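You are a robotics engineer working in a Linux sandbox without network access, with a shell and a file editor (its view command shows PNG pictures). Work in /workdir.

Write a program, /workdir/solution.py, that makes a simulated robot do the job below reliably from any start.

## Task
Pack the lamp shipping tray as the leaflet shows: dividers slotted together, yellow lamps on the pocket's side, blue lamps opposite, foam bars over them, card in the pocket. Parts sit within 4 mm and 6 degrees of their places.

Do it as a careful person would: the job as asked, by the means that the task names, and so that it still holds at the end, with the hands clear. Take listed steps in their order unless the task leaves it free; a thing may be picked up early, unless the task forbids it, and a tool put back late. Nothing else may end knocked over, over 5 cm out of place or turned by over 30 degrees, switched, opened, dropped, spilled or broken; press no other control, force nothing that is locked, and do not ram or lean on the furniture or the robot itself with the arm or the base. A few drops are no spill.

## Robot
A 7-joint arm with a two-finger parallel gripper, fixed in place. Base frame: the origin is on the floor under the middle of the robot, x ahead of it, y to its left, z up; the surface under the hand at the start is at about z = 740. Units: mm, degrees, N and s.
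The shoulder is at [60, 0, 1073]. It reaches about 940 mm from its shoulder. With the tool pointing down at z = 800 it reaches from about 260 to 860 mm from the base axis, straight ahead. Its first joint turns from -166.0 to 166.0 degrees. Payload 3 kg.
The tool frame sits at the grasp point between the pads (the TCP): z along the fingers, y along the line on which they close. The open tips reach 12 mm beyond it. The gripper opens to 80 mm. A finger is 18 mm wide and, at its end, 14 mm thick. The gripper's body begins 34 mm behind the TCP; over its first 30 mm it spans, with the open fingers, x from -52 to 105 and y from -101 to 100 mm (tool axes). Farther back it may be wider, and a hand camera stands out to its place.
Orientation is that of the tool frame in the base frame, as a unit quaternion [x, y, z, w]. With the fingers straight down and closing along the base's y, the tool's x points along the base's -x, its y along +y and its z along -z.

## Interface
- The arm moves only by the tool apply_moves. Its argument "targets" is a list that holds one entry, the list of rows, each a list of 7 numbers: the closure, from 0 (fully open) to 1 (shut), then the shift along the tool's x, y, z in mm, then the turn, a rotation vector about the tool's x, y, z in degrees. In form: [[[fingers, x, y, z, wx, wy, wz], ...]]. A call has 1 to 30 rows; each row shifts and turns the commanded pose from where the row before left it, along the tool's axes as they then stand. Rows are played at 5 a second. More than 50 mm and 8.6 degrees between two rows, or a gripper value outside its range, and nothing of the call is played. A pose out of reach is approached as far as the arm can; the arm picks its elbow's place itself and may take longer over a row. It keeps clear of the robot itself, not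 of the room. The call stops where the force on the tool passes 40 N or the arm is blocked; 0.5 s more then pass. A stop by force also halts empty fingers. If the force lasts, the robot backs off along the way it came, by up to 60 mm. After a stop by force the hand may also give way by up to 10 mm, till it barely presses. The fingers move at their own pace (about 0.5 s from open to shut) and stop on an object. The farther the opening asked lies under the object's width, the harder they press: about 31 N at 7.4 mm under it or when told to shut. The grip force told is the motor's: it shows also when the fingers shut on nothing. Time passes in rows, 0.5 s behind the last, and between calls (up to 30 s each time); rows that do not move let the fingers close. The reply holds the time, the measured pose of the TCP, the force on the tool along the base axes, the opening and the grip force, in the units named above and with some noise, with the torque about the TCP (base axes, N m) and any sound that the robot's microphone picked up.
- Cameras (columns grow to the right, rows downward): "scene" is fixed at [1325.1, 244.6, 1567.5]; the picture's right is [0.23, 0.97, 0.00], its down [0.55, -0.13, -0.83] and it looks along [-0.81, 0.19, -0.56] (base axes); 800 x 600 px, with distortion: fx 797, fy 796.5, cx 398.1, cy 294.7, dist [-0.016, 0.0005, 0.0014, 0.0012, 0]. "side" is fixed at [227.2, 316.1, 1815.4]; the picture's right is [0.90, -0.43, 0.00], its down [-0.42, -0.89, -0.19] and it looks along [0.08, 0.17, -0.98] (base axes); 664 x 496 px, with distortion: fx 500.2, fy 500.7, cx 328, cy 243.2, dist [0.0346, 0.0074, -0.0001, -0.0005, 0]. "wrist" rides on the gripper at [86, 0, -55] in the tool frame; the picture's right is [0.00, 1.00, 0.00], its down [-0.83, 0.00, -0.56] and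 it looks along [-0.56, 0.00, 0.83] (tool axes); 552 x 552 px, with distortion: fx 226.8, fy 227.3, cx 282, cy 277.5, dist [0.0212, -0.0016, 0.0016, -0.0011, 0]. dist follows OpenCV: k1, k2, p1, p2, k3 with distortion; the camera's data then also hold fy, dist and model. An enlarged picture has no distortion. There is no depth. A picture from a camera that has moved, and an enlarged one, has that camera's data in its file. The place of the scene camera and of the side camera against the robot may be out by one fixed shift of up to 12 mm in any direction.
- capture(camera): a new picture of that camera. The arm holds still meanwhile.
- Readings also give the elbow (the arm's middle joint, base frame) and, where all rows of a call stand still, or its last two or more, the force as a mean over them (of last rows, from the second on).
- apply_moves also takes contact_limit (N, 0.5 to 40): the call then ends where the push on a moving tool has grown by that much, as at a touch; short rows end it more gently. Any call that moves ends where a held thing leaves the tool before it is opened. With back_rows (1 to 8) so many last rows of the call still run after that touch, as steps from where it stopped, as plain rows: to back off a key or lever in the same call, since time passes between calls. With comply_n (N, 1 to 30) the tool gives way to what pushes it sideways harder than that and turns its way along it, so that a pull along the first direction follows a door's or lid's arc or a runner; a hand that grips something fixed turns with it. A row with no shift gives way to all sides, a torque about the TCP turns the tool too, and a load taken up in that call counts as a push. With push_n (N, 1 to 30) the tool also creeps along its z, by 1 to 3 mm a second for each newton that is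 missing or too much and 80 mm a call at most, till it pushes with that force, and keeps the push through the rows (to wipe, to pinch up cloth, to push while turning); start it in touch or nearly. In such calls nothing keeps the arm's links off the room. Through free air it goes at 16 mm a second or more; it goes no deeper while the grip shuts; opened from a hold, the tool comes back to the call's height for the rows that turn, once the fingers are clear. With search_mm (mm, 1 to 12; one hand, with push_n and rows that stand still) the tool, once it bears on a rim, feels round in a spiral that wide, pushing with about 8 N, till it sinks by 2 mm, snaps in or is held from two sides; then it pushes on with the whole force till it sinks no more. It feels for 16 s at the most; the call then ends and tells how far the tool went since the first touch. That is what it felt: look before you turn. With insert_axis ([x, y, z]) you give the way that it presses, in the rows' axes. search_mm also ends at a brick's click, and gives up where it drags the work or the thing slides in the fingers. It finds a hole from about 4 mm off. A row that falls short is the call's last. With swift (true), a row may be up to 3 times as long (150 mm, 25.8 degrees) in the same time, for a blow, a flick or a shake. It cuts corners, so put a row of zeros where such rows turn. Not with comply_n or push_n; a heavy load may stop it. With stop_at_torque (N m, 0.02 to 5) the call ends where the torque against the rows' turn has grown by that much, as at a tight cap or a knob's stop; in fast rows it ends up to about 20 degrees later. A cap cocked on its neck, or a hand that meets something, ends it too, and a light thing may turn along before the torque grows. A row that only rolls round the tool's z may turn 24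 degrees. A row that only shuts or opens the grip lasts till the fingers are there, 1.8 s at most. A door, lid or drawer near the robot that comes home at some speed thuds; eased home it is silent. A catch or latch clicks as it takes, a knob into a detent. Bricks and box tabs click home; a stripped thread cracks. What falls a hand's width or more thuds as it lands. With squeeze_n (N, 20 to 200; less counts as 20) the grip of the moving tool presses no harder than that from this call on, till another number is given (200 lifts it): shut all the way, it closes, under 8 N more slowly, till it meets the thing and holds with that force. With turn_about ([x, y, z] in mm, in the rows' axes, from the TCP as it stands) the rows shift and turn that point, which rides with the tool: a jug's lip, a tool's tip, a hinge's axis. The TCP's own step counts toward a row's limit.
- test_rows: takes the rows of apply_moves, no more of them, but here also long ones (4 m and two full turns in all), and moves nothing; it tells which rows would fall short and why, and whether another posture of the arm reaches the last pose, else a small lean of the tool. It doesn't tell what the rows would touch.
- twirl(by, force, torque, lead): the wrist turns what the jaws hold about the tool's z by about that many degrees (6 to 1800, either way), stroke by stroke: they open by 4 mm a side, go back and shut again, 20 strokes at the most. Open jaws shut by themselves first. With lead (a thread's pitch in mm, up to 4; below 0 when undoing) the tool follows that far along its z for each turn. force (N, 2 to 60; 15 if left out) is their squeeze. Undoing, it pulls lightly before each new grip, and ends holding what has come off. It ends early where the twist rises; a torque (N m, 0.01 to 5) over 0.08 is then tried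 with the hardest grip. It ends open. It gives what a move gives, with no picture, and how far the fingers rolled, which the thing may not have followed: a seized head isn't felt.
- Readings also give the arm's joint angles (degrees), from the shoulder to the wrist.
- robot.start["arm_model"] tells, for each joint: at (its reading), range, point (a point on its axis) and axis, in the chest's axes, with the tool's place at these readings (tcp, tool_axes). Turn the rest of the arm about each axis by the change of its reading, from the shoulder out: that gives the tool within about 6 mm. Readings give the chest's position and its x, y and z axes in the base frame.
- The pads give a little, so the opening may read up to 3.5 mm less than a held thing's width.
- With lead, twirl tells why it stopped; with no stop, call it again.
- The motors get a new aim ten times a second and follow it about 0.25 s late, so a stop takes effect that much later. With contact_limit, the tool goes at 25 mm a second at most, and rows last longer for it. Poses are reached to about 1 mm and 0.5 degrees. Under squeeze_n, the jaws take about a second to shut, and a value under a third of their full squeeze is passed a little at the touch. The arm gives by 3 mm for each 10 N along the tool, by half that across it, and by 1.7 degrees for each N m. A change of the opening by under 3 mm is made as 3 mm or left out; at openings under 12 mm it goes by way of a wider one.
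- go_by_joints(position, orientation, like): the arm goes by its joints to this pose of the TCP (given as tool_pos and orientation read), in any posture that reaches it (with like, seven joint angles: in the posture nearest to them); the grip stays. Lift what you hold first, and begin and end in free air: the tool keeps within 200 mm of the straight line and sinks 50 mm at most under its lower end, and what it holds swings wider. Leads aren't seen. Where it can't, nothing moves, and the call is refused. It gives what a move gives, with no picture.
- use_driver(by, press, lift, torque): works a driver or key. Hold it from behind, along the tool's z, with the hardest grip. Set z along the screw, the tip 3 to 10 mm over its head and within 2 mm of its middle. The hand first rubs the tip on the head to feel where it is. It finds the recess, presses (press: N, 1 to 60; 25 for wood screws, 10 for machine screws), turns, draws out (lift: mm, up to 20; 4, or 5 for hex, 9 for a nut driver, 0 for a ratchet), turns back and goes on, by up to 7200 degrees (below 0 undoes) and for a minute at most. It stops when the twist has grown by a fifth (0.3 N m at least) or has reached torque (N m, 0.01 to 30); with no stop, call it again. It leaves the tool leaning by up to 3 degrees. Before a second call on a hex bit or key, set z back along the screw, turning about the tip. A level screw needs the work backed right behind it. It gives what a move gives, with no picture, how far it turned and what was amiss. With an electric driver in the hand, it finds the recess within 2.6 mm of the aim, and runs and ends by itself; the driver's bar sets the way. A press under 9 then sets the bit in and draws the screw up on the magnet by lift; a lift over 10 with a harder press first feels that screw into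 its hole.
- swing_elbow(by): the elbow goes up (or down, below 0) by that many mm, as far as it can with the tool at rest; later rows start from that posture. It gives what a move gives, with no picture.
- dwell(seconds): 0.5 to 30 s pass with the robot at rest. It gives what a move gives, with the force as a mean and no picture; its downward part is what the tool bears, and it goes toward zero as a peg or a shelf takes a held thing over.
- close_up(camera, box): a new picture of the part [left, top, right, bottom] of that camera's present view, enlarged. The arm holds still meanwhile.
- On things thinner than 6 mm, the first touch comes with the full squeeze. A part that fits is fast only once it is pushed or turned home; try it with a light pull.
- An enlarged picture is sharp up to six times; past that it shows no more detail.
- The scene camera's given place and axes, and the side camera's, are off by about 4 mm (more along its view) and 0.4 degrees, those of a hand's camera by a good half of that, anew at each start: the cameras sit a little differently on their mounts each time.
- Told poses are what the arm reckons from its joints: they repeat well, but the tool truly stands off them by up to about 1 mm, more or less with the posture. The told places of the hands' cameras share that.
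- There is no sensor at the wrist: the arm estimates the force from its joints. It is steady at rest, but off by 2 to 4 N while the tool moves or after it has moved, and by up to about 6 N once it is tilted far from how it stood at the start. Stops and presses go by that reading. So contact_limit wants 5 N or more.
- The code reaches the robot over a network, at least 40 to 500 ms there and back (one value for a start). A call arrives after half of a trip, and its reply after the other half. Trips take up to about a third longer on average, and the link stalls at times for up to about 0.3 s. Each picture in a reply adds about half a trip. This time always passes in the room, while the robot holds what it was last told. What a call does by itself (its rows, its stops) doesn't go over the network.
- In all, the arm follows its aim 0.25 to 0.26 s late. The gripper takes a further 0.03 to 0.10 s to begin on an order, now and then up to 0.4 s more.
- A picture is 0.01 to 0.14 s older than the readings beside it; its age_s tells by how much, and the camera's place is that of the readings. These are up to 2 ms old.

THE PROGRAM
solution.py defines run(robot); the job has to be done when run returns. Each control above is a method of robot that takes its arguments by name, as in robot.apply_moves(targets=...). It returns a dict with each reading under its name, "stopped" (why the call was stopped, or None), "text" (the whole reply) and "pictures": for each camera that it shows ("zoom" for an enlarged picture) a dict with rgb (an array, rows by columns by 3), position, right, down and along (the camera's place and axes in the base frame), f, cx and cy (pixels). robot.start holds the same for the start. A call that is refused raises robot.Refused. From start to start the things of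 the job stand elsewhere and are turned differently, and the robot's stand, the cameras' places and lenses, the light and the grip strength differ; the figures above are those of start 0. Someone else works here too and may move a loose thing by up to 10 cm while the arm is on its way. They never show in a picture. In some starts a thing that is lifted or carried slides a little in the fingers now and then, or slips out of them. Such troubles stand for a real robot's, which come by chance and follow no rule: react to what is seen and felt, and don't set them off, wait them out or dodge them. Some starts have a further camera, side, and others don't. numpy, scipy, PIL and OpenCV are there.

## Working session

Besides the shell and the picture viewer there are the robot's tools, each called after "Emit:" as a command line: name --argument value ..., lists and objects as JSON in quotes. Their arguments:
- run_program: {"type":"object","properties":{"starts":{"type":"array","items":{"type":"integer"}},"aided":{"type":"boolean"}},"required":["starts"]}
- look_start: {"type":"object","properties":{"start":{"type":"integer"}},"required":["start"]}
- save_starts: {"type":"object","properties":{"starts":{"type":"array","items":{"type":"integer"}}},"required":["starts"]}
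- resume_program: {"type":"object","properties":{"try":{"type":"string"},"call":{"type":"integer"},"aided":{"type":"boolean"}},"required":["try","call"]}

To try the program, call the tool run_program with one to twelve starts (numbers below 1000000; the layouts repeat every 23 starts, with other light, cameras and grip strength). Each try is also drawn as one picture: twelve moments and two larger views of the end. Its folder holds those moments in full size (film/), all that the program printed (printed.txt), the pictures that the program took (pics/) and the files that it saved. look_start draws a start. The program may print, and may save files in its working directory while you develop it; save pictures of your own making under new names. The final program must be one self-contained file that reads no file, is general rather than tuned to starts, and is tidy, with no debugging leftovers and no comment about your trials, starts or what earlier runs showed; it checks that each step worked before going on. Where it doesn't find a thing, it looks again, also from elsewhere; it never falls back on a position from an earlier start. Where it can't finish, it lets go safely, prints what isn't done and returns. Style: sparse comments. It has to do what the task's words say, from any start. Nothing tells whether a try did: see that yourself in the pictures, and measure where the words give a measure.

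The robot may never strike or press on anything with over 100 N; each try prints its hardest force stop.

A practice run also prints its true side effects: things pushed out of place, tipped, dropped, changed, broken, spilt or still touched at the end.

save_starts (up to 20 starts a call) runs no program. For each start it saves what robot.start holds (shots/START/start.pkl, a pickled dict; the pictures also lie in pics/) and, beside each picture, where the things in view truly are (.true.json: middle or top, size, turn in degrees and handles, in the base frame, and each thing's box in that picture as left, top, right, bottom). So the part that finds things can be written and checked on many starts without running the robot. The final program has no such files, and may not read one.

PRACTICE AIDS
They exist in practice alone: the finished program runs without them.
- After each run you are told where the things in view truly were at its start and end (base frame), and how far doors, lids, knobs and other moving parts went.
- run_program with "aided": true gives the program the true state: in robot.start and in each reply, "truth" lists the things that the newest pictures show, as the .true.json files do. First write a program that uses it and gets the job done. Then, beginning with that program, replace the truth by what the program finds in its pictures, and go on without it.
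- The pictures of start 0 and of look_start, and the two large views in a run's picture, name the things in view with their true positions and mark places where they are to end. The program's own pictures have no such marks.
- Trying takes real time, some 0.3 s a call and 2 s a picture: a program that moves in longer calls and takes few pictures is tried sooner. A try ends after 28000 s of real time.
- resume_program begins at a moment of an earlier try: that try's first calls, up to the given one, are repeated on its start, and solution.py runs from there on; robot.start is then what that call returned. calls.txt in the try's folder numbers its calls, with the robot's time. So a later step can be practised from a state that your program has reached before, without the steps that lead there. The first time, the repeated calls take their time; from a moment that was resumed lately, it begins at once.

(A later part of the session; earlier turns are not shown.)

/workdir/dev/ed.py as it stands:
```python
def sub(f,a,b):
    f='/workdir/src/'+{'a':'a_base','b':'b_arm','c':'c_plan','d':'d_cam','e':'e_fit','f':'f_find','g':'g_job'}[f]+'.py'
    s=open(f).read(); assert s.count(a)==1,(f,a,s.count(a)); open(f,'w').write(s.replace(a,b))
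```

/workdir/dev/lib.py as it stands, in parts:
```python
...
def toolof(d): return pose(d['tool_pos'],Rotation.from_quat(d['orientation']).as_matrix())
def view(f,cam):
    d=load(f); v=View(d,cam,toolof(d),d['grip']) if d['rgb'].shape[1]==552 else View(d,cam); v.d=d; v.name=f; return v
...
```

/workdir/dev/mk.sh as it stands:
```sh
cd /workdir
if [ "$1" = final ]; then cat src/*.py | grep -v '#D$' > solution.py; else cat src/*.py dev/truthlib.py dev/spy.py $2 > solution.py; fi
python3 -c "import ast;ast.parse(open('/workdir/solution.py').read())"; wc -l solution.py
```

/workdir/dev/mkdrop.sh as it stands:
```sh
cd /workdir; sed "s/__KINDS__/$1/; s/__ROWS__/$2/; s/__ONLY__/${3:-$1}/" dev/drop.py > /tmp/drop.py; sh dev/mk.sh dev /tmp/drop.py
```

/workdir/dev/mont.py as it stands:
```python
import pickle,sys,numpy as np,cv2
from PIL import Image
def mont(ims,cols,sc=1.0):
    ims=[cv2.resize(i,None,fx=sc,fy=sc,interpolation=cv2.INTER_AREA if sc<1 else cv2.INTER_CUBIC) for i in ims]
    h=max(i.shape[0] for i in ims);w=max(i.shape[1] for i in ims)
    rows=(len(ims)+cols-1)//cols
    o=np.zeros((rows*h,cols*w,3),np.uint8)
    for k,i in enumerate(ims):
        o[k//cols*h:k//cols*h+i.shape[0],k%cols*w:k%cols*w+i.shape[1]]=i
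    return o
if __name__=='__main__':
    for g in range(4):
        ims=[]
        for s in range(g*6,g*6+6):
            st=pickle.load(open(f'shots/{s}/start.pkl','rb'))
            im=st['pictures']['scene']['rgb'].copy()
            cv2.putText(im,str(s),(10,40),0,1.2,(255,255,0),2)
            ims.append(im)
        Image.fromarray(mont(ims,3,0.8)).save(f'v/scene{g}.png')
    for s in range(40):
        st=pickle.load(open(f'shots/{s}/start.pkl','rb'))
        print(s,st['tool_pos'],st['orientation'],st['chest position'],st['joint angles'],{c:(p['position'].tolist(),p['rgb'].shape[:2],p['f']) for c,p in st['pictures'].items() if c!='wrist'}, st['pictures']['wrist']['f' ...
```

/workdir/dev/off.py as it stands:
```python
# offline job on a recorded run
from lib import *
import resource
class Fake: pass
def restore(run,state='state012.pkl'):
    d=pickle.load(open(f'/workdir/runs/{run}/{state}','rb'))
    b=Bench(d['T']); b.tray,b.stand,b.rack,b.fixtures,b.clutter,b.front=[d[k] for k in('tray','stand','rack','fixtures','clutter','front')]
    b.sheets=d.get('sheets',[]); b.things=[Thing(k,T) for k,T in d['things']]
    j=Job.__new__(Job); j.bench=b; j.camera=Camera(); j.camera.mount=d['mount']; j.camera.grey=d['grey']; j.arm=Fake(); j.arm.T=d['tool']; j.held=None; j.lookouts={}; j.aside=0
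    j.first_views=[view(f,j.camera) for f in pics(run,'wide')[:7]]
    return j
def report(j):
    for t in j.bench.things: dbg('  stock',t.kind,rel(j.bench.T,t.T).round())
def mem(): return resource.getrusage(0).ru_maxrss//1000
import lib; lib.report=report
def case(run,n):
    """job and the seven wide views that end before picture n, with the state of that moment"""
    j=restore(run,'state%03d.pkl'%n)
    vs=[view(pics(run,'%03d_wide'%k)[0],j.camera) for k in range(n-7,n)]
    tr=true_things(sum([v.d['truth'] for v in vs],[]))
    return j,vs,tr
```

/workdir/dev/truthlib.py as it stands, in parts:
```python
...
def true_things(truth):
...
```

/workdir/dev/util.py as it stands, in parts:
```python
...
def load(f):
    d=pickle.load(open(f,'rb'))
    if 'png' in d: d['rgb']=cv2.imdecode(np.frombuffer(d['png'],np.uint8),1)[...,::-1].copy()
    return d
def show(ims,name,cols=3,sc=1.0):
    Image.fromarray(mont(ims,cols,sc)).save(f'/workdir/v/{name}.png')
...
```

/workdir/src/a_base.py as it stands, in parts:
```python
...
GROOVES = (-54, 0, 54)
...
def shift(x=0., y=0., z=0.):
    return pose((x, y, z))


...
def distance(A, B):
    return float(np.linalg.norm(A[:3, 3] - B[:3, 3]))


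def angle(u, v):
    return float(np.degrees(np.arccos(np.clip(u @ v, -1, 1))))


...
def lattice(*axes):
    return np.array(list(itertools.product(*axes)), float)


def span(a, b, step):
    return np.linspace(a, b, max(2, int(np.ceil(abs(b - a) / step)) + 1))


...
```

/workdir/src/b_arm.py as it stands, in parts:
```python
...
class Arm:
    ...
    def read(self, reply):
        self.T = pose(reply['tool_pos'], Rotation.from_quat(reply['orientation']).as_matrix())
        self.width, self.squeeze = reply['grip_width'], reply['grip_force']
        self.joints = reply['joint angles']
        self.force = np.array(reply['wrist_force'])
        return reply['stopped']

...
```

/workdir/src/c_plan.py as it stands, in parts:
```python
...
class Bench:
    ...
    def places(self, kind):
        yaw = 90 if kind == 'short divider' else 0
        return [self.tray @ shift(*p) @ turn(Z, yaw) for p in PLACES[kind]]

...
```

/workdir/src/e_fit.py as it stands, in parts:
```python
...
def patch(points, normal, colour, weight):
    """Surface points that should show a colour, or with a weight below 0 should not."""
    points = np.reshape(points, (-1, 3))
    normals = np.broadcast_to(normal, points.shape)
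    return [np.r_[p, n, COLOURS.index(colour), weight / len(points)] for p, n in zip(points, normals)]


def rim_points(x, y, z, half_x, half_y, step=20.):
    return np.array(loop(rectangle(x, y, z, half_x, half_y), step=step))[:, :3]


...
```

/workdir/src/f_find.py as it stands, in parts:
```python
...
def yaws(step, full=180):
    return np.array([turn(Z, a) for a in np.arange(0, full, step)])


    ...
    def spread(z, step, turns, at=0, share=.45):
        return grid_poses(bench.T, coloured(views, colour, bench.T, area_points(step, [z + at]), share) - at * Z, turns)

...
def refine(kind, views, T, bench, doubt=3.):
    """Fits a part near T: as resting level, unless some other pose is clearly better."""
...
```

```bash
cd /workdir && grep -v '^      ' runs/023_start59/printed.txt | grep -A36 -m1 "^foam bar" | cut -c1-200;  grep -B8 "in the way" runs/024_start63/printed.txt | cut -c1-200; grep -A9 "^foam bar STAGE" runs/024_start63/printed.txt | grep -v '^      '| cut -c1-200; grep  "^foam bar" runs/024_start63/printed.txt| cut -c1-200
```

```text
foam bar packs cost 76 G [-54.   0.   6.] [-0. 12.  0.] from [  76. -231.    9.  -12.    0.] to [-0. 33. 96.  0.  0.] [call 312 p59 t610 real 463 cpu 163 394MB]
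   look e0.75 c0.66 shift [ 0.7 -0.1  0. ] err[0.4 0.  0. ] tilt 0/0
   look e0.78 c0.66 shift [ 0.2 -0.2  0. ] err[0.2 0.2 0. ] tilt 0/0
   gripped 32.5 9.7 off [0.5 0.3 0.4]  [  40.   20.   10.  154.   68.    9. -141.]
   in hand err[-0.5 -0.4 -0.1] tilt 0/0
   down (0, 0) aim 1  height 1.5 [ 0.8 -0.6 -0.9] 46.8
   rests e0.66 c0.53 [54.6 -0.5  0.  -0.   0. ] err[54.2  0.2  0. ] tilt 0/0 true err[-0.4  0.7  0. ] tilt 0/0
foam bar packs cost 47 G [0. 0. 6.] [-0.  0.  0.] from [55. 33. 93. -0.  0.] to [-0. 33. 96.  0.  0.] [call 331 p62 t639 real 483 cpu 165 394MB]
   look e0.41 c0.56 shift [-8.7  0.   0. ] err[45.5  0.2  0. ] tilt 0/0
foam bar packs cost 74 G [0.  0.  7.5] [ -0. -24.   0.] from [  46.   33.   93. -180.    0.] to [ -0. -33.  96. 180.   0.] [call 333 p63 t642 real 485 cpu 166 394MB]
   look e0.41 c0.57 shift [ 0.  -0.3  0. ] err[45.5 -0.   0. ] tilt 0/0
   look e0.62 c0.66 shift [ 8.8 -0.1  0. ] err[54.3 -0.1  0. ] tilt 0/0
foam bar packs cost 51 G [0. 0. 6.] [-0.  0.  0.] from [55. 32. 93. -0.  0.] to [-0. 33. 96.  0.  0.] [call 340 p65 t655 real 492 cpu 167 394MB]
   look e0.38 c0.49 shift [0.1 0.  0. ] err[54.4 -0.1  0. ] tilt 0/0
   look e0.43 c0.44 shift [-0.4  0.2  0. ] err[54.   0.1  0. ] tilt 0/0
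   gripped 46.2 23.8 off [ 0.4 -0.3  0.3]  [ 46.  30.  -4. 113.   3.  37. -95.]
   in hand err[54.5  0.2  0. ] tilt 0/1
   down (0, 0) aim -1  height 0.5 [0.3 0.2 2.5] 46.8
   rests e0.67 c0.60 [-53.9   0.7   0.    0.2   0. ] err[ 0.9 -0.   0. ] tilt 0/0 true err[54.7 -0.7  0. ] tilt 0/0
foam bar packs cost 47 G [0. 0. 6.] [-0.  0.  0.] from [-54.  34.  93.   0.   0.] to [-0. 33. 96.  0.  0.] [call 361 p68 t687 real 511 cpu 169 394MB]
   look e0.66 c0.73 shift [-0.2  0.1  0. ] err[0.6 0.1 0. ] tilt 0/0
   look e0.62 c0.61 shift [ 0.4 -0.2  0. ] err[ 1.  -0.1  0. ] tilt 0/0
   gripped 46.2 24.5 off [0.4 0.4 0.2]  [ 54.  30.  -2. 113.   1.  36. -84.]
   in hand err[ 0.1 -0.2 -0.1] tilt 0/1
   down (0, 0) aim -1  height 0.1 [ 0.8 -0.7  1.5] 46.8
   seated e0.66 c0.63 [-0.5  0.   0.  -0.6  0. ]
   rests e0.66 c0.63 [-0.5  0.   0.  -0.6  0. ] err[1.2 0.1 0. ] tilt 0/0 true err[1.7 0.  0. ] tilt 0/0
foam bar STAGE cost 140 G [-54.   0.   6.] [-0. -0. 90.] from [ -28. -137.    9. -175.    0.] to [260.  80.   9. 180.   0.] [call 379 p71 t712 real 530 cpu 174 394MB]
   look e0.71 c0.81 shift [-0.3  0.1  0. ] err[ 0.7 -0.2  0. ] tilt 0/0
   look e0.66 c0.65 shift [0.3 0.2 0. ] err[ 1.  -0.1  0. ] tilt 0/0
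   gripped 16.2 16.7 off [-0.2  0.2 -0.2]  [ 52.  25.  -6. 144.  13.  11. -16.]
   in hand err[0.4 0.2 0.1] tilt 0/0
   rests e0.72 c0.81 [-0.4 -0.   0.  -0.   0. ] err[ 0.4 -0.6  0. ] tilt 0/0 true err[ 0.1 -0.6  0. ] tilt 0/0
foam bar packs cost 52 G [-54.   0.   6.] [-0.  0.  0.] from [260.  81.   9. 180.   0.] to [ -0. -33.  96.   0.   0.] [call 400 p74 t752 real 550 cpu 176 394MB]
   look e0.66 c0.71 shift [-0.   0.2  0. ] err[ 0.4 -0.7  0. ] tilt 0/0
   look e0.62 c0.68 shift [-0.   0.1  0. ] err[ 0.5 -0.8  0. ] tilt 0/0
   gripped 32.8 8.8 off [-0.5  0.4 -0.2]  [ 41.  60. -26.  79.  31.  48.  50.]
   look e0.61 c0.72 shift [0.3 0.  0. ] err[0.2 0.6 0. ] tilt 0/0
       foam bar [-359.  -75.    9.   90.    0.] e0.61 c0.72
       foam bar [-360. -129.    9.   90.    0.] e0.57 c0.61
       foam bar [-359.  -30.    9.   90.    0.] e0.38 c0.65
   look e0.56 c0.63 shift [0.1 0.  0. ] err[0.2 0.5 0. ] tilt 0/0
       foam bar [-359.  -74.    9.   90.    0.] e0.51 c0.63
       foam bar [-360. -124.    9.   90.    0.] e0.57 c0.59
       foam bar [-359.  -25.    9.   90.    0.] e0.39 c0.63
Looking again: something is in the way at the foam bar
foam bar STAGE cost 123 G [0. 0. 6.] [-0. -0. 90.] from [  25. -133.    9.  177.    0.] to [-360.  -76.    9.  -90.    0.] [call 314 p59 t654 real 449 cpu 139 365MB]
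   look e0.67 c0.84 shift [-0.   0.4  0. ] err[1.2 0.4 0. ] tilt 0/0
   look e0.61 c0.67 shift [-0.  -0.1  0. ] err[1.2 0.5 0. ] tilt 0/0
   gripped 15.2 22.0 off [-0.5  0.   0.3]  [ -3.  32.   3. 129.  -5.  19.   6.]
foam bar packs cost 36 G [0. 0. 6.] [-0.  0.  0.] from [   7. -212.    9.   -3.    0.] to [ 0. 33. 96. -0.  0.] [call 293 p56 t618 real 430 cpu 135 365MB]
foam bar STAGE cost 123 G [0. 0. 6.] [-0. -0. 90.] from [  25. -133.    9.  177.    0.] to [-360.  -76.    9.  -90.    0.] [call 314 p59 t654 real 449 cpu 139 365MB]
foam bar packs cost 71 G [-54.   0.   6.] [-0.  0.  0.] from [-359.  -75.    9.  -90.    0.] to [  0. -33.  96.  -0.   0.] [call 335 p62 t697 real 468 cpu 141 365MB]
foam bar packs cost 55 G [0. 0. 6.] [-0.  0.  0.] from [-360.  -74.    9.  -90.    0.] to [  0. -33.  96.  -0.   0.] [call 376 p71 t758 real 498 cpu 152 462MB]
```

```bash
cd /workdir && python3 - <<'E'
import glob,re,numpy as np
for f in sorted(glob.glob('runs/0[12]*/printed.txt')):
    if int(f[5:8])<11: continue
    L=open(f).read().split('\n')
    for i,l in enumerate(L):
        m=re.match(r'   in hand e([\d.]+) -> ([\d.]+) \[(.*?)\] was err\[(.*?)\] tilt (\S+) now err\[(.*?)\] tilt (\S+)',l)
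        if m and float(m.group(2))>max(.4,float(m.group(1))+.04):
            w=np.array(m.group(4).split(),float); n=np.array(m.group(6).split(),float)
            print(f[5:-12],m.group(1),m.group(2),m.group(3),'| %.1f -> %.1f'%(np.hypot(*w[:2]),np.hypot(*n[:2])),m.group(5),m.group(7),'NUDGE' if 'down' in L[i+2] else '')
E
cd dev; cat > r5.py <<'E'
from util import *
import glob
fs=sorted(glob.glob('/workdir/runs/023_start59/p06[1-4]*'))
print(fs)
show([load(f)['rgb'] for f in fs[:3]],'a',3,.9)
E
python3 r5.py
```

```text
011_start0 0.60 0.79 -1.5  0.  -1.7  0.   1.4 | 0.3 -> 1.2 0/1 1/1 
011_start0 0.63 0.71 -0.9  0.  -0.7  0.   1.3 | 0.4 -> 1.3 0/0 1/0 
011_start0 0.67 0.75 -0.9  0.  -1.1  0.   1.9 | 0.9 -> 0.9 0/1 2/1 
011_start0 0.63 0.72 -1.   0.  -0.7 -0.   0.6 | 0.5 -> 1.1 0/0 0/0 
011_start0 0.66 0.77 -1.2  0.  -1.1  0.   0.6 | 0.6 -> 1.7 0/0 1/0 
011_start0 0.65 0.71 -1.2  0.  -1.1  0.   0.9 | 0.6 -> 0.6 0/0 1/0 
011_start2 0.69 0.77 -1.  -0.  -1.3  0.   1.  | 0.1 -> 1.2 0/1 1/1 
011_start2 0.66 0.77 -1.  -0.  -1.1 -0.   1.  | 0.6 -> 1.5 0/1 1/1 
011_start2 0.60 0.67 -0.5 -0.  -1.   0.   0.8 | 1.3 -> 1.8 0/1 1/1 
011_start2 0.37 0.51  0.9 -0.  -0.6 -0.   2.6 | 0.8 -> 0.3 0/0 3/0 
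011_start2 0.56 0.65 -1.1  0.  -0.8  0.   1.1 | 0.1 -> 1.1 0/0 1/0 NUDGE
011_start2 0.58 0.65 -0.8  0.  -1.4 -0.   1.2 | 0.7 -> 1.5 0/0 1/0 
011_start2 0.69 0.76 -0.5  0.  -1.  -0.   0.9 | 1.0 -> 1.4 0/1 1/1 
011_start4 0.67 0.77 -0.9  0.  -1.2 -0.   1.3 | 0.1 -> 0.8 0/0 1/0 
011_start4 0.59 0.64 -1.   0.  -1.1  0.   0.9 | 0.8 -> 1.2 1/1 0/1 
011_start4 0.66 0.76 -1.1 -0.  -0.7  0.   1.1 | 0.7 -> 0.4 0/0 1/0 
011_start4 0.54 0.62 -1.9 -0.  -3.5 -0.   1.3 | 0.9 -> 1.1 0/1 1/1 
011_start4 0.56 0.61  0.6 -0.  -1.3  0.   2.5 | 0.8 -> 1.0 0/1 3/1 
011_start4 0.56 0.72 -0.3  0.  -0.7 -0.   2.1 | 0.7 -> 0.7 0/0 2/0 
011_start6 0.43 0.52 -3.6  0.  -3.8  0.   2.1 | 0.6 -> 3.2 0/0 2/0 
011_start6 0.59 0.75 -0.2  0.  -1.   0.   1.2 | 1.1 -> 1.1 0/0 1/0 
011_start6 0.43 0.55 -1.4 -0.  -0.3 -0.   0.7 | 1.1 -> 1.1 0/1 1/1 
011_start6 0.61 0.66 -0.7 -0.  -1.1  0.   0.6 | 1.1 -> 1.1 0/0 0/0 
011_start6 0.65 0.74 -1.2  0.  -0.9  0.   0.5 | 1.3 -> 1.2 0/0 1/0 
011_start6 0.64 0.72 -1.2 -0.  -1.5  0.   0.8 | 1.5 -> 0.6 0/1 1/1 
012_start11 0.75 0.80 -0.7  0.  -1.   0.   0.9 | 0.8 -> 0.1 0/1 1/1 
012_start11 0.68 0.76 -1.2  0.  -1.2  0.   1.3 | 1.1 -> 0.1 0/0 1/0 
012_start11 0.58 0.71 -1.3  0.  -1.5 -0.   2.  | 0.8 -> 0.8 0/0 2/0 
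012_start11 0.29 0.46  1.8  0.  -1.  -0.   2.4 | 0.3 -> 1.5 0/1 2/1 
012_start11 0.64 0.76 -0.1 -0.  -1.   0.   0.8 | 0.7 -> 0.8 0/0 1/0 
012_start11 0.35 0.43 -2.9  0.  -0.9 -0.   1.3 | 0.9 -> 2.7 0/0 1/0 
012_start12 0.61 0.72 -0.5  0.  -0.8  0.   1.3 | 1.1 -> 1.6 0/0 2/0 
012_start12 0.65 0.78 -1.   0.  -1.5 -0.   1.  | 1.0 -> 1.8 0/1 1/1 
012_start12 0.61 0.70 -0.8  0.  -0.8 -0.   0.9 | 0.8 -> 1.5 0/1 1/1 
012_start12 0.64 0.77 -0.7 -0.  -1.3  0.   1.3 | 0.8 -> 1.4 0/1 2/1 
012_start12 0.70 0.77 -1.   0.  -1.   0.   0.8 | 1.4 -> 1.8 0/0 1/0 
012_start12 0.61 0.71 -0.8 -0.  -1.3  0.   0.8 | 1.1 -> 1.4 0/0 1/0 
012_start12 0.58 0.70 -1.1  0.  -0.4  0.   1.7 | 0.9 -> 2.0 0/0 2/0 
012_start12 0.45 0.57 -1.3  0.   0.3 -0.   0.5 | 0.1 -> 1.4 0/1 0/1 
012_start5 0.61 0.74 -0.6 -0.  -0.9  0.   1.6 | 0.4 -> 0.6 0/1 2/1 
012_start5 0.59 0.68 -0.5  0.  -0.   0.   1.3 | 1.0 -> 1.2 0/1 1/1 
012_start5 0.63 0.73 -1.   0.  -1.5  0.   1.4 | 0.1 -> 0.7 0/1 2/1 
012_start5 0.45 0.55 -0.1  0.   0.9  0.   0.4 | 1.4 -> 1.4 0/0 1/0 
012_start8 0.63 0.73 -0.5 -0.  -1.3  0.   0.9 | 1.7 -> 2.1 0/0 1/0 
012_start8 0.64 0.76 -0.3  0.  -1.1 -0.   0.5 | 0.5 -> 0.9 0/1 0/1 
012_start8 0.59 0.73 -1.1  0.  -0.4 -0.   0.3 | 0.4 -> 1.4 0/1 0/1 
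012_start8 0.41 0.49 -0.2  0.  -0.1  0.   2.  | 0.3 -> 0.4 0/1 2/1 
012_start8 0.73 0.79 -0.9  0.  -0.8  0.   0.7 | 0.8 -> 1.2 0/0 1/0 
012_start9 0.50 0.56 -1.  -0.  -1.2 -0.   0.6 | 1.2 -> 2.1 0/1 1/1 
012_start9 0.65 0.76 -0.4 -0.  -0.9 -0.   1.7 | 1.4 -> 1.8 0/1 2/1 
012_start9 0.61 0.75 -1.1  0.  -0.4  0.   0.6 | 0.8 -> 1.5 0/0 0/0 
015_start18 0.66 0.72 -0.6 -0.  -1.2  0.   0.8 | 109.9 -> 109.9 0/1 1/1 
015_start18 0.52 0.59  0.8  0.  -0.2  0.   1.7 | 0.4 -> 1.0 0/0 2/0 
015_start19 0.60 0.65 -0.8 -0.  -1.   0.   0.8 | 0.3 -> 1.0 0/0 1/0 
015_start19 0.53 0.70  0.4  0.  -0.7 -0.   1.6 | 0.2 -> 0.3 0/0 2/0 
015_start19 0.59 0.68  0.1 -0.  -0.4 -0.   1.5 | 0.6 -> 0.6 0/1 2/1 
015_start19 0.45 0.50 -4.5  0.  -2.4 -0.   0.9 | 1.5 -> 3.4 0/1 1/1 
015_start19 0.62 0.69 -0.4  0.  -1.1  0.   0.2 | 0.6 -> 0.3 0/0 0/0 
015_start19 0.64 0.73  0.7  0.  -0.9 -0.   0.4 | 0.8 -> 1.4 0/1 0/1 
015_start19 0.71 0.76 -0.9 -0.  -1.1  0.   0.6 | 1.1 -> 0.6 0/1 0/1 
015_start20 0.72 0.80 -0.7 -0.  -1.2  0.   1.6 | 0.5 -> 0.6 0/0 1/0 
015_start20 0.56 0.71 -1.5 -0.  -0.9  0.   0.8 | 1.1 -> 2.1 0/1 1/1 
015_start20 0.68 0.81 -1.3  0.  -1.2  0.   1.3 | 52.5 -> 53.5 0/0 1/0 
015_start20 0.33 0.48  0.3  0.  -1.7  0.   1.9 | 0.8 -> 1.1 0/1 2/1 
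015_start20 0.27 0.50  0.2  0.  -0.1 -0.   1.5 | 0.5 -> 0.6 0/1 2/1 
015_start20 0.68 0.76 -0.7 -0.  -1.4 -0.   1.5 | 1.1 -> 1.7 0/0 2/0 
015_start8 0.64 0.70 -0.5 -0.  -1.  -0.   0.5 | 0.2 -> 0.7 0/0 1/0 
015_start8 0.68 0.76 -0.7 -0.  -1.   0.   1.1 | 0.4 -> 1.0 0/0 1/0 
015_start8 0.57 0.67 -1.  -0.  -0.9 -0.   2.  | 0.5 -> 1.4 0/1 2/1 
016_start22 0.61 0.72 -0.8 -0.  -1.3 -0.   1.3 | 0.4 -> 1.0 0/1 1/1 
016_start22 0.73 0.79 -0.7  0.  -1.1  0.   0.7 | 0.6 -> 0.9 0/1 1/1 
016_start22 0.62 0.68 -0.6  0.  -1.1  0.   1.1 | 0.1 -> 0.8 0/1 1/1 
016_start22 0.54 0.61 -0.9 -0.  -0.2  0.   0.5 | 0.8 -> 0.2 0/0 1/0 
016_start22 0.52 0.62 -0.5  0.  -1.   0.   0.8 | 0.8 -> 0.6 0/0 1/0 
016_start22 0.59 0.66 -0.9  0.  -0.7 -0.   0.  | 0.5 -> 1.0 0/0 0/0 
016_start7 0.62 0.69 -0.5 -0.  -0.9 -0.   0.6 | 1.1 -> 1.5 0/1 1/1 
016_start7 0.55 0.72 -0.5  0.  -1.7 -0.   0.9 | 0.5 -> 1.0 0/0 1/0 
016_start7 0.65 0.71 -0.7  0.  -0.9  0.   0.9 | 0.9 -> 0.7 0/1 1/1 
016_start7 0.41 0.49 -0.7  0.  -0.6  0.   2.1 | 1.7 -> 1.5 0/1 2/1 
016_start7 0.57 0.76 -0.5 -0.  -1.7 -0.   0.7 | 0.6 -> 1.0 0/1 1/1 
016_start7 0.52 0.67 -1.6  0.  -2.3  0.   2.2 | 1.3 -> 1.7 0/1 2/1 
016_start7 0.47 0.67 -0.4  0.  -1.3  0.   2.2 | 1.2 -> 0.9 0/1 2/1 
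016_start8 0.61 0.72 -0.7 -0.  -0.1 -0.   0.9 | 0.1 -> 0.6 0/0 1/0 
016_start8 0.69 0.76 -0.8 -0.  -1.1 -0.   1.4 | 1.3 -> 2.0 0/0 1/0 
016_start8 0.60 0.68 -0.2  0.   0.3 -0.   2.3 | 1.4 -> 1.6 0/0 2/0 
016_start8 0.64 0.69 -0.7  0.  -0.8  0.   0.9 | 1.1 -> 1.5 0/1 1/1 
016_start8 0.55 0.69 -1.1 -0.  -0.6  0.   1.2 | 1.0 -> 2.0 0/1 1/1 
016_start8 0.60 0.72 -1.2  0.  -1.1  0.   0.3 | 0.5 -> 0.8 0/1 0/1 
016_start8 0.39 0.62 -1.1  0.   1.5 -0.   3.4 | 0.5 -> 1.2 0/1 3/1 
018_start10 0.60 0.69 -1.3  0.  -1.6  0.   1.  | 0.5 -> 1.9 0/0 1/0 
018_start10 0.55 0.70 -0.1 -0.  -0.9  0.   2.1 | 0.5 -> 0.6 0/0 2/0 
018_start10 0.64 0.72 -0.8  0.  -0.4  0.   0.4 | 0.9 -> 0.4 0/0 1/0 
018_start10 0.66 0.75 -1.   0.  -1.4  0.   1.3 | 0.4 -> 1.3 0/0 1/0 
018_start10 0.65 0.71 -0.1  0.  -0.7  0.   0.5 | 0.5 -> 0.5 0/0 1/0 
018_start10 0.39 0.50 -2.6  0.  -0.7 -0.   0.5 | 0.7 -> 3.1 0/0 0/0 
018_start14 0.66 0.78 -0.4  0.  -1.5  0.   1.4 | 0.9 -> 1.3 0/0 1/0 
018_start14 0.64 0.69 -0.9 -0.  -0.8  0.   1.  | 0.3 -> 1.0 0/0 1/0 
018_start14 0.70 0.77 -0.9  0.  -1.5 -0.   1.1 | 1.3 -> 2.1 0/0 1/0 
018_start14 0.66 0.73 -1.  -0.  -1.   0.   1.1 | 1.3 -> 2.3 0/0 1/0 
018_start14 0.51 0.73  0.3  0.  -1.4  0.   2.5 | 2.4 -> 2.1 0/1 3/1 
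018_start14 0.46 0.54 -1.1  0.   0.4  0.   0.2 | 1.6 -> 0.8 0/1 0/1 
018_start14 0.72 0.78 -0.7 -0.  -0.8 -0.   1.  | 0.7 -> 0.8 0/1 1/1 
018_start21 0.66 0.76 -0.5 -0.  -0.5  0.   2.  | 1.3 -> 1.6 0/0 2/0 
018_start21 0.67 0.75 -1.1  0.  -0.8 -0.   1.4 | 1.1 -> 1.6 0/0 2/0 
018_start21 0.51 0.71 -1.5  0.  -0.3  0.   0.7 | 1.8 -> 2.3 0/1 1/1 
018_start21 0.41 0.52  0.2 -0.  -0.1  0.   3.8 | 1.0 -> 1.3 0/0 4/0 
018_start21 0.44 0.54 -1.6  0.  -1.6 -0.   1.5 | 1.0 -> 0.9 0/0 1/0 
018_start21 0.56 0.69 -1.3 -0.  -1.1  0.   1.2 | 1.4 -> 0.6 0/0 1/0 
018_start21 0.58 0.74 -1.3  0.  -1.3 -0.   1.5 | 1.3 -> 1.4 0/1 2/1 
018_start21 0.58 0.71 -1.7  0.  -2.  -0.   1.2 | 1.1 -> 1.7 0/0 1/0 
018_start21 0.58 0.68 -1.3  0.  -1.3 -0.   1.4 | 0.7 -> 0.8 0/0 1/0 
018_start22 0.40 0.49 -3.4  0.  -2.9 -0.   0.3 | 0.7 -> 2.8 0/0 0/0 
018_start22 0.66 0.73 -1.  -0.  -1.1 -0.   1.1 | 0.9 -> 1.6 0/1 1/1 
018_start22 0.66 0.80 -0.2  0.  -1.3 -0.   1.3 | 0.1 -> 0.4 0/0 2/0 
018_start22 0.44 0.54 -2.6  0.  -3.9  0.   2.1 | 0.5 -> 2.8 0/0 2/0 
018_start22 0.53 0.72 -0.3  0.  -1.7  0.   1.  | 0.6 -> 0.8 0/1 1/1 
018_start22 0.69 0.76 -0.8  0.  -1.   0.   0.8 | 1.1 -> 0.9 0/1 0/1 
018_start22 0.40 0.53 -1.9  0.  -2.4 -0.   0.2 | 0.3 -> 1.6 0/1 0/1 
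022_start47 0.65 0.75 -1.5 -0.  -0.9  0.   1.2 | 0.6 -> 1.7 0/1 1/1 
022_start47 0.65 0.70 -1.1  0.  -1.1 -0.   1.1 | 0.6 -> 1.4 0/1 1/1 
022_start47 0.30 0.44 -0.   0.  -0.2  0.   2.4 | 1.3 -> 1.3 0/1 2/1 
022_start47 0.48 0.54 -1.9  0.  -1.1  0.   1.5 | 1.7 -> 3.4 0/1 1/1 NUDGE
022_start47 0.58 0.71 -1.4  0.  -1.   0.   0.9 | 0.2 -> 1.3 0/1 1/1 
022_start47 0.67 0.73 -0.8  0.  -1.3  0.   1.  | 1.0 -> 1.8 0/1 1/1 
022_start47 0.69 0.78 -1.  -0.  -0.7 -0.   0.4 | 0.9 -> 2.0 0/0 0/0 
022_start51 0.69 0.82 -0.7 -0.  -1.6 -0.   1.7 | 0.9 -> 1.6 0/0 2/0 
022_start51 0.61 0.80 -0.8  0.  -1.9  0.   1.2 | 0.4 -> 1.1 0/0 1/0 
022_start51 0.41 0.62  3.8 -0.   0.9 -0.   0.9 | 1.5 -> 2.3 0/0 1/0 
022_start51 0.54 0.73 -0.2  0.  -1.6  0.   0.5 | 0.5 -> 0.7 0/0 1/0 
022_start51 0.58 0.66  0.2  0.  -0.6 -0.   0.5 | 1.1 -> 0.8 0/1 1/1 
022_start55 0.55 0.61 -0.9  0.  -1.2 -0.   1.  | 0.2 -> 1.0 0/1 1/1 
022_start55 0.74 0.79 -0.7 -0.  -0.5  0.   0.6 | 0.4 -> 0.6 0/0 1/0 
022_start55 0.39 0.64  0.2  0.  -1.7  0.   1.  | 1.0 -> 1.0 0/0 1/0 
022_start55 0.57 0.70 -0.5 -0.  -1.5  0.   2.1 | 1.2 -> 1.7 0/0 2/0 
022_start55 0.55 0.63 -1.2  0.  -1.3  0.   0.8 | 0.5 -> 0.8 0/1 1/1 
022_start55 0.43 0.57 -1.9 -0.  -0.8  0.   0.6 | 0.9 -> 2.0 0/1 1/1 
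023_start49 0.73 0.79 -0.9  0.  -0.8  0.   0.9 | 0.9 -> 1.4 0/1 1/1 
023_start49 0.73 0.79 -1.   0.  -1.2  0.   0.9 | 0.8 -> 1.0 0/0 1/0 
023_start49 0.65 0.73 -1.   0.  -1.6 -0.   0.9 | 0.5 -> 1.5 0/0 1/0 
023_start49 0.62 0.73 -1.1  0.  -0.4  0.   0.9 | 0.7 -> 1.8 0/0 1/0 
023_start49 0.66 0.76 -1.2 -0.  -1.1 -0.   0.6 | 0.4 -> 1.6 0/0 0/0 
023_start49 0.39 0.52 -2.2  0.   0.7 -0.   0.1 | 1.8 -> 3.9 0/1 0/1 NUDGE
023_start49 0.51 0.62 -0.4 -0.  -0.3  0.   2.2 | 1.5 -> 1.9 0/1 2/1 
023_start59 0.68 0.76 -0.7 -0.  -0.5 -0.   1.  | 0.7 -> 1.3 0/1 1/1 
023_start59 0.64 0.76 -1.2  0.  -2.2  0.   0.9 | 0.2 -> 1.2 0/1 1/1 
023_start59 0.44 0.57 -2.6  0.  -2.6 -0.   1.  | 0.4 -> 2.2 0/1 1/1 
023_start59 0.67 0.72 -0.   0.  -1.1 -0.   1.5 | 1.3 -> 1.3 0/0 2/0 
023_start59 0.60 0.73 -0.3  0.  -1.3  0.   1.5 | 0.3 -> 0.6 0/1 2/1 
023_start59 0.57 0.67 -1.  -0.  -0.6  0.   0.1 | 1.0 -> 0.1 0/0 0/0 
023_start59 0.58 0.69 -1.3 -0.  -1.3 -0.   1.8 | 0.4 -> 1.6 0/0 2/0 
023_start59 0.56 0.71  0.4  0.  -0.6  0.   1.  | 0.3 -> 0.2 0/1 1/1 
023_start61 0.65 0.77 -1.3  0.  -0.5  0.   0.9 | 0.6 -> 0.7 0/1 1/1 
023_start61 0.70 0.79 -1.  -0.  -0.6 -0.   1.  | 0.7 -> 0.4 0/0 1/0 
023_start61 0.71 0.76 -1.   0.  -0.8  0.   1.1 | 0.7 -> 0.6 0/0 1/0 
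023_start61 0.51 0.67 -0.6  0.  -0.2  0.   2.5 | 0.4 -> 0.7 0/0 2/0 
023_start61 0.70 0.75 -0.5  0.  -0.7  0.   1.  | 0.5 -> 1.0 0/0 1/0 
023_start61 0.65 0.70 -0.6  0.  -0.5 -0.   1.2 | 1.0 -> 1.4 0/1 1/1 
023_start61 0.62 0.73 -1.   0.  -0.4  0.   0.6 | 0.9 -> 1.4 0/1 1/1 
023_start61 0.62 0.73 -1.3  0.  -1.   0.   0.7 | 0.5 -> 1.3 0/0 1/0 
023_start62 0.68 0.75 -1.1 -0.  -1.2  0.   0.9 | 0.4 -> 1.3 0/0 1/0 
023_start62 0.57 0.71 -0.8  0.  -1.1  0.   2.5 | 1.1 -> 1.8 0/0 2/0 
023_start62 0.59 0.73 -0.6  0.   0.2  0.   1.4 | 0.8 -> 1.3 0/0 2/0 
023_start62 0.60 0.65 -1.   0.  -0.6  0.   0.8 | 0.9 -> 1.9 0/0 1/0 
023_start62 0.60 0.72 -0.4  0.  -1.4  0.   1.6 | 1.8 -> 2.2 0/1 2/1 
023_start62 0.61 0.73 -1.1  0.  -0.7 -0.   1.  | 1.2 -> 2.0 0/0 1/0 
024_start63 0.68 0.73 -1.   0.  -1.3  0.   0.7 | 0.4 -> 1.2 0/1 1/1 
024_start63 0.61 0.68 -1.2  0.  -0.8  0.   1.  | 0.5 -> 1.6 0/0 1/0 
024_start63 0.62 0.81 -1.6 -0.  -0.9 -0.   0.8 | 0.3 -> 1.9 0/0 1/0 
024_start63 0.49 0.56 -0.1  0.  -0.5  0.   1.7 | 1.1 -> 1.1 0/0 2/0 
024_start63 0.59 0.65 -0.7  0.  -1.5  0.   1.1 | 0.4 -> 0.4 0/1 1/1 
024_start63 0.64 0.71 -0.8  0.  -1.4  0.   0.9 | 0.8 -> 0.0 0/0 1/0 
024_start63 0.49 0.55 -1.9 -0.  -1.   0.   0.1 | 0.8 -> 2.6 0/0 0/0 
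024_start63 0.45 0.56 -0.2 -0.  -0.3 -0.   2.1 | 1.4 -> 1.5 0/1 2/1 
024_start64 0.63 0.74 -0.2 -0.  -1.1 -0.   1.5 | 0.1 -> 0.3 0/1 1/1 
024_start64 0.53 0.67 -2.3  0.  -1.8 -0.   0.9 | 1.6 -> 1.5 0/1 1/1 
024_start64 0.62 0.73 -1.4  0.  -1.4  0.   1.9 | 0.5 -> 1.3 0/0 2/0 
024_start64 0.58 0.66 -0.3  0.  -0.9  0.   1.6 | 0.8 -> 1.0 0/1 2/1 
024_start64 0.43 0.64 0.9 0.  1.7 0.  1.5 | 1.0 -> 1.9 0/0 1/0 
024_start66 0.57 0.62 -0.3  0.  -0.2 -0.   1.3 | 0.4 -> 0.7 0/0 1/0 
024_start66 0.60 0.76 -0.8  0.  -1.8 -0.   1.  | 0.7 -> 1.5 0/1 1/1 
024_start66 0.60 0.68 -0.4  0.  -0.6  0.   1.7 | 1.5 -> 1.8 0/1 2/1 
024_start66 0.63 0.72 -0.9  0.  -1.1  0.   1.  | 0.4 -> 1.0 0/0 1/0 
024_start66 0.52 0.66 -0.5  0.  -1.3  0.   1.  | 1.0 -> 1.4 0/0 1/0 
024_start66 0.60 0.68 -1.2  0.  -1.4 -0.   0.5 | 0.7 -> 1.8 0/0 1/0 
024_start66 0.67 0.76 -1.1  0.  -0.9  0.   0.9 | 1.1 -> 1.8 0/1 1/1 
024_start66 0.48 0.61 -1.6 -0.   0.9 -0.   0.6 | 1.4 -> 2.9 0/1 1/1 
['/workdir/runs/023_start59/p061_post_foam_bar.pkl', '/workdir/runs/023_start59/p062_pre_foam_bar.pkl', '/workdir/runs/023_start59/p063_pre_foam_bar.pkl', '/workdir/runs/023_start59/p064_low_foam_bar.pkl']
```

View /workdir/v/a.png

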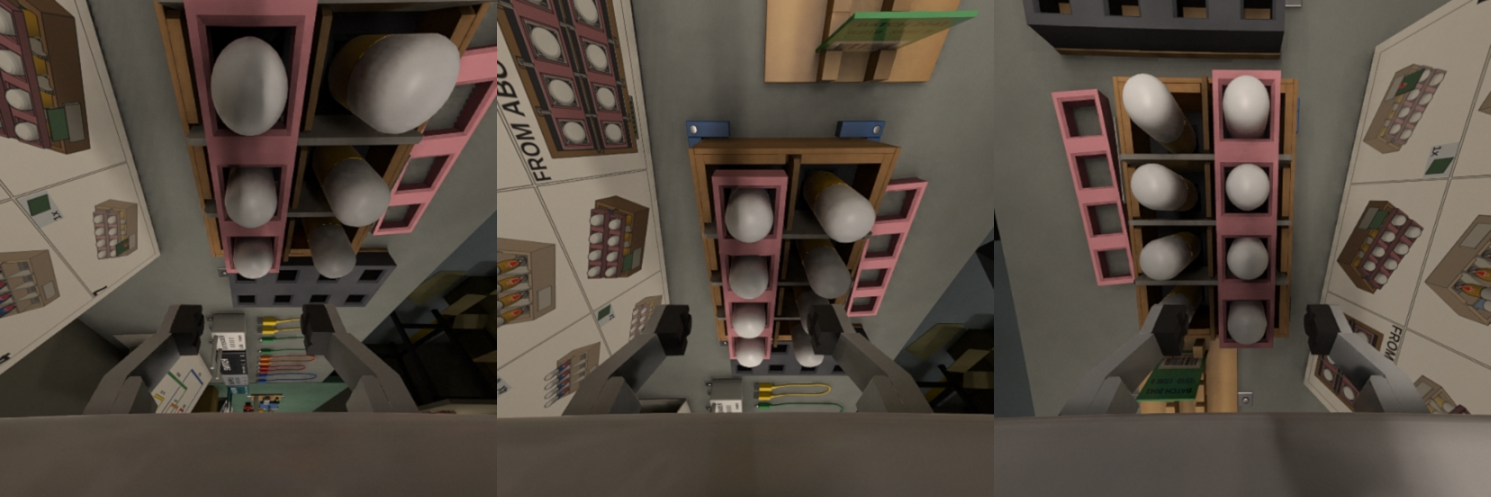

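```bash
cd /workdir/dev && cat > e3.py <<'E'
from ed import sub
sub('e', """                    + patch(rim_points(0, 0, 0, 116, 34), side * Z, 'pink', -.6)
""", """                    + patch(rim_points(0, 0, 0, 116, 34), side * Z, 'pink', -.6)
                    + patch(lattice(np.outer((1, -1), span(118, 158, 10)).ravel(), (-21.5, 21.5), [9 * side]),
                            side * Z, 'pink', -.6)
""")
sub('f', "        return spread(height / 2, 6, yaws(4), 6)", "        on_lamps = [place @ shift(x) for place in bench.places(kind) for x in GROOVES]\n        return np.concatenate([on_lamps, spread(height / 2, 6, yaws(4), 6)])")
sub('g', "(2, 0, 4, 0, 2, 0), tool)", "(2, 0, 4, 0, 4, 0), tool)")
sub('g', "        if now.edges > max(.4, before.edges + .04):\n", "        if now.edges > max(.4, before.edges + .04) and angle(now.T[:3, 2], T[:3, 2]) > 4:\n")
sub('g', "NUDGES = ((0, 0), (-2.5, 0), (2.5, 0), (0, 2), (0, -2), (-4.5, 0), (4.5, 0))", "NUDGES = ((0, 0), (-2.5, 0), (2.5, 0), (-5, 0), (0, 2), (0, -2), (5, 0))")
E
cat > r6.py <<'E'
from off import *
import glob,os
rows=[]
for f in sorted(glob.glob('/workdir/runs/02[234]*/p*post_foam_bar.pkl')+glob.glob('/workdir/runs/01[268]*/p*post_foam_bar.pkl')):
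    run=f.split('/')[-2]
    if not os.path.exists(f'/workdir/runs/{run}/state012.pkl'): continue
    j=restore(run); b=j.bench; v=view(f,j.camera)
    if not v.d['truth']: continue
    tr=[t for t in true_things(v.d['truth']) if t.kind=='foam bar']
    if not tr: continue
    t=min(tr,key=lambda t:distance(t.T,toolof(v.d)))
    T=t.T
    fs=[refine('foam bar',[v],T@shift(x),b) for x in (0,-54,54)]
    rows.append((fs[0].score-max(fs[1].score,fs[2].score),run,os.path.basename(f)[:4],round(T[2,3]),[('%.2f/%.2f'%(q.edges,q.colour)) for q in fs]))
for r in sorted(rows)[:8]: print('%.2f'%r[0],*r[1:])
print(len(rows))
E
python3 r6.py; python3 e3.py; python3 r6.py
```

```text
-0.01 023_start59 p061 833 ['0.64/0.56', '0.66/0.53', '0.55/0.54']
0.03 012_start12 p058 833 ['0.49/0.62', '0.40/0.45', '0.46/0.62']
0.03 018_start14 p077 833 ['0.66/0.64', '0.49/0.47', '0.64/0.62']
0.03 016_start8 p058 833 ['0.57/0.62', '0.45/0.45', '0.51/0.67']
0.04 024_start64 p058 833 ['0.65/0.67', '0.63/0.64', '0.50/0.52']
0.04 018_start21 p062 833 ['0.59/0.66', '0.56/0.64', '0.44/0.53']
0.05 016_start7 p058 833 ['0.52/0.64', '0.48/0.62', '0.40/0.45']
0.06 016_start7 p064 833 ['0.50/0.66', '0.48/0.59', '0.34/0.48']
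55
0.09 023_start59 p061 833 ['0.64/0.56', '0.66/0.10', '0.55/0.54']
0.10 012_start12 p058 833 ['0.49/0.62', '0.40/0.26', '0.51/0.60']
0.13 018_start14 p077 833 ['0.66/0.64', '0.49/0.23', '0.64/0.42']
0.17 016_start8 p058 833 ['0.57/0.62', '0.45/0.21', '0.51/0.39']
0.19 016_start7 p064 833 ['0.50/0.66', '0.48/0.33', '0.38/0.37']
0.19 016_start7 p058 833 ['0.52/0.64', '0.48/0.33', '0.39/0.23']
0.22 024_start64 p058 833 ['0.65/0.67', '0.63/0.29', '0.50/0.48']
0.22 018_start21 p062 833 ['0.59/0.66', '0.56/0.29', '0.44/0.49']
55
```

```bash
cd /workdir && sh dev/mkdrop.sh "('blue lamp',)" "(3,12)"
```

```text
2036 solution.py
```

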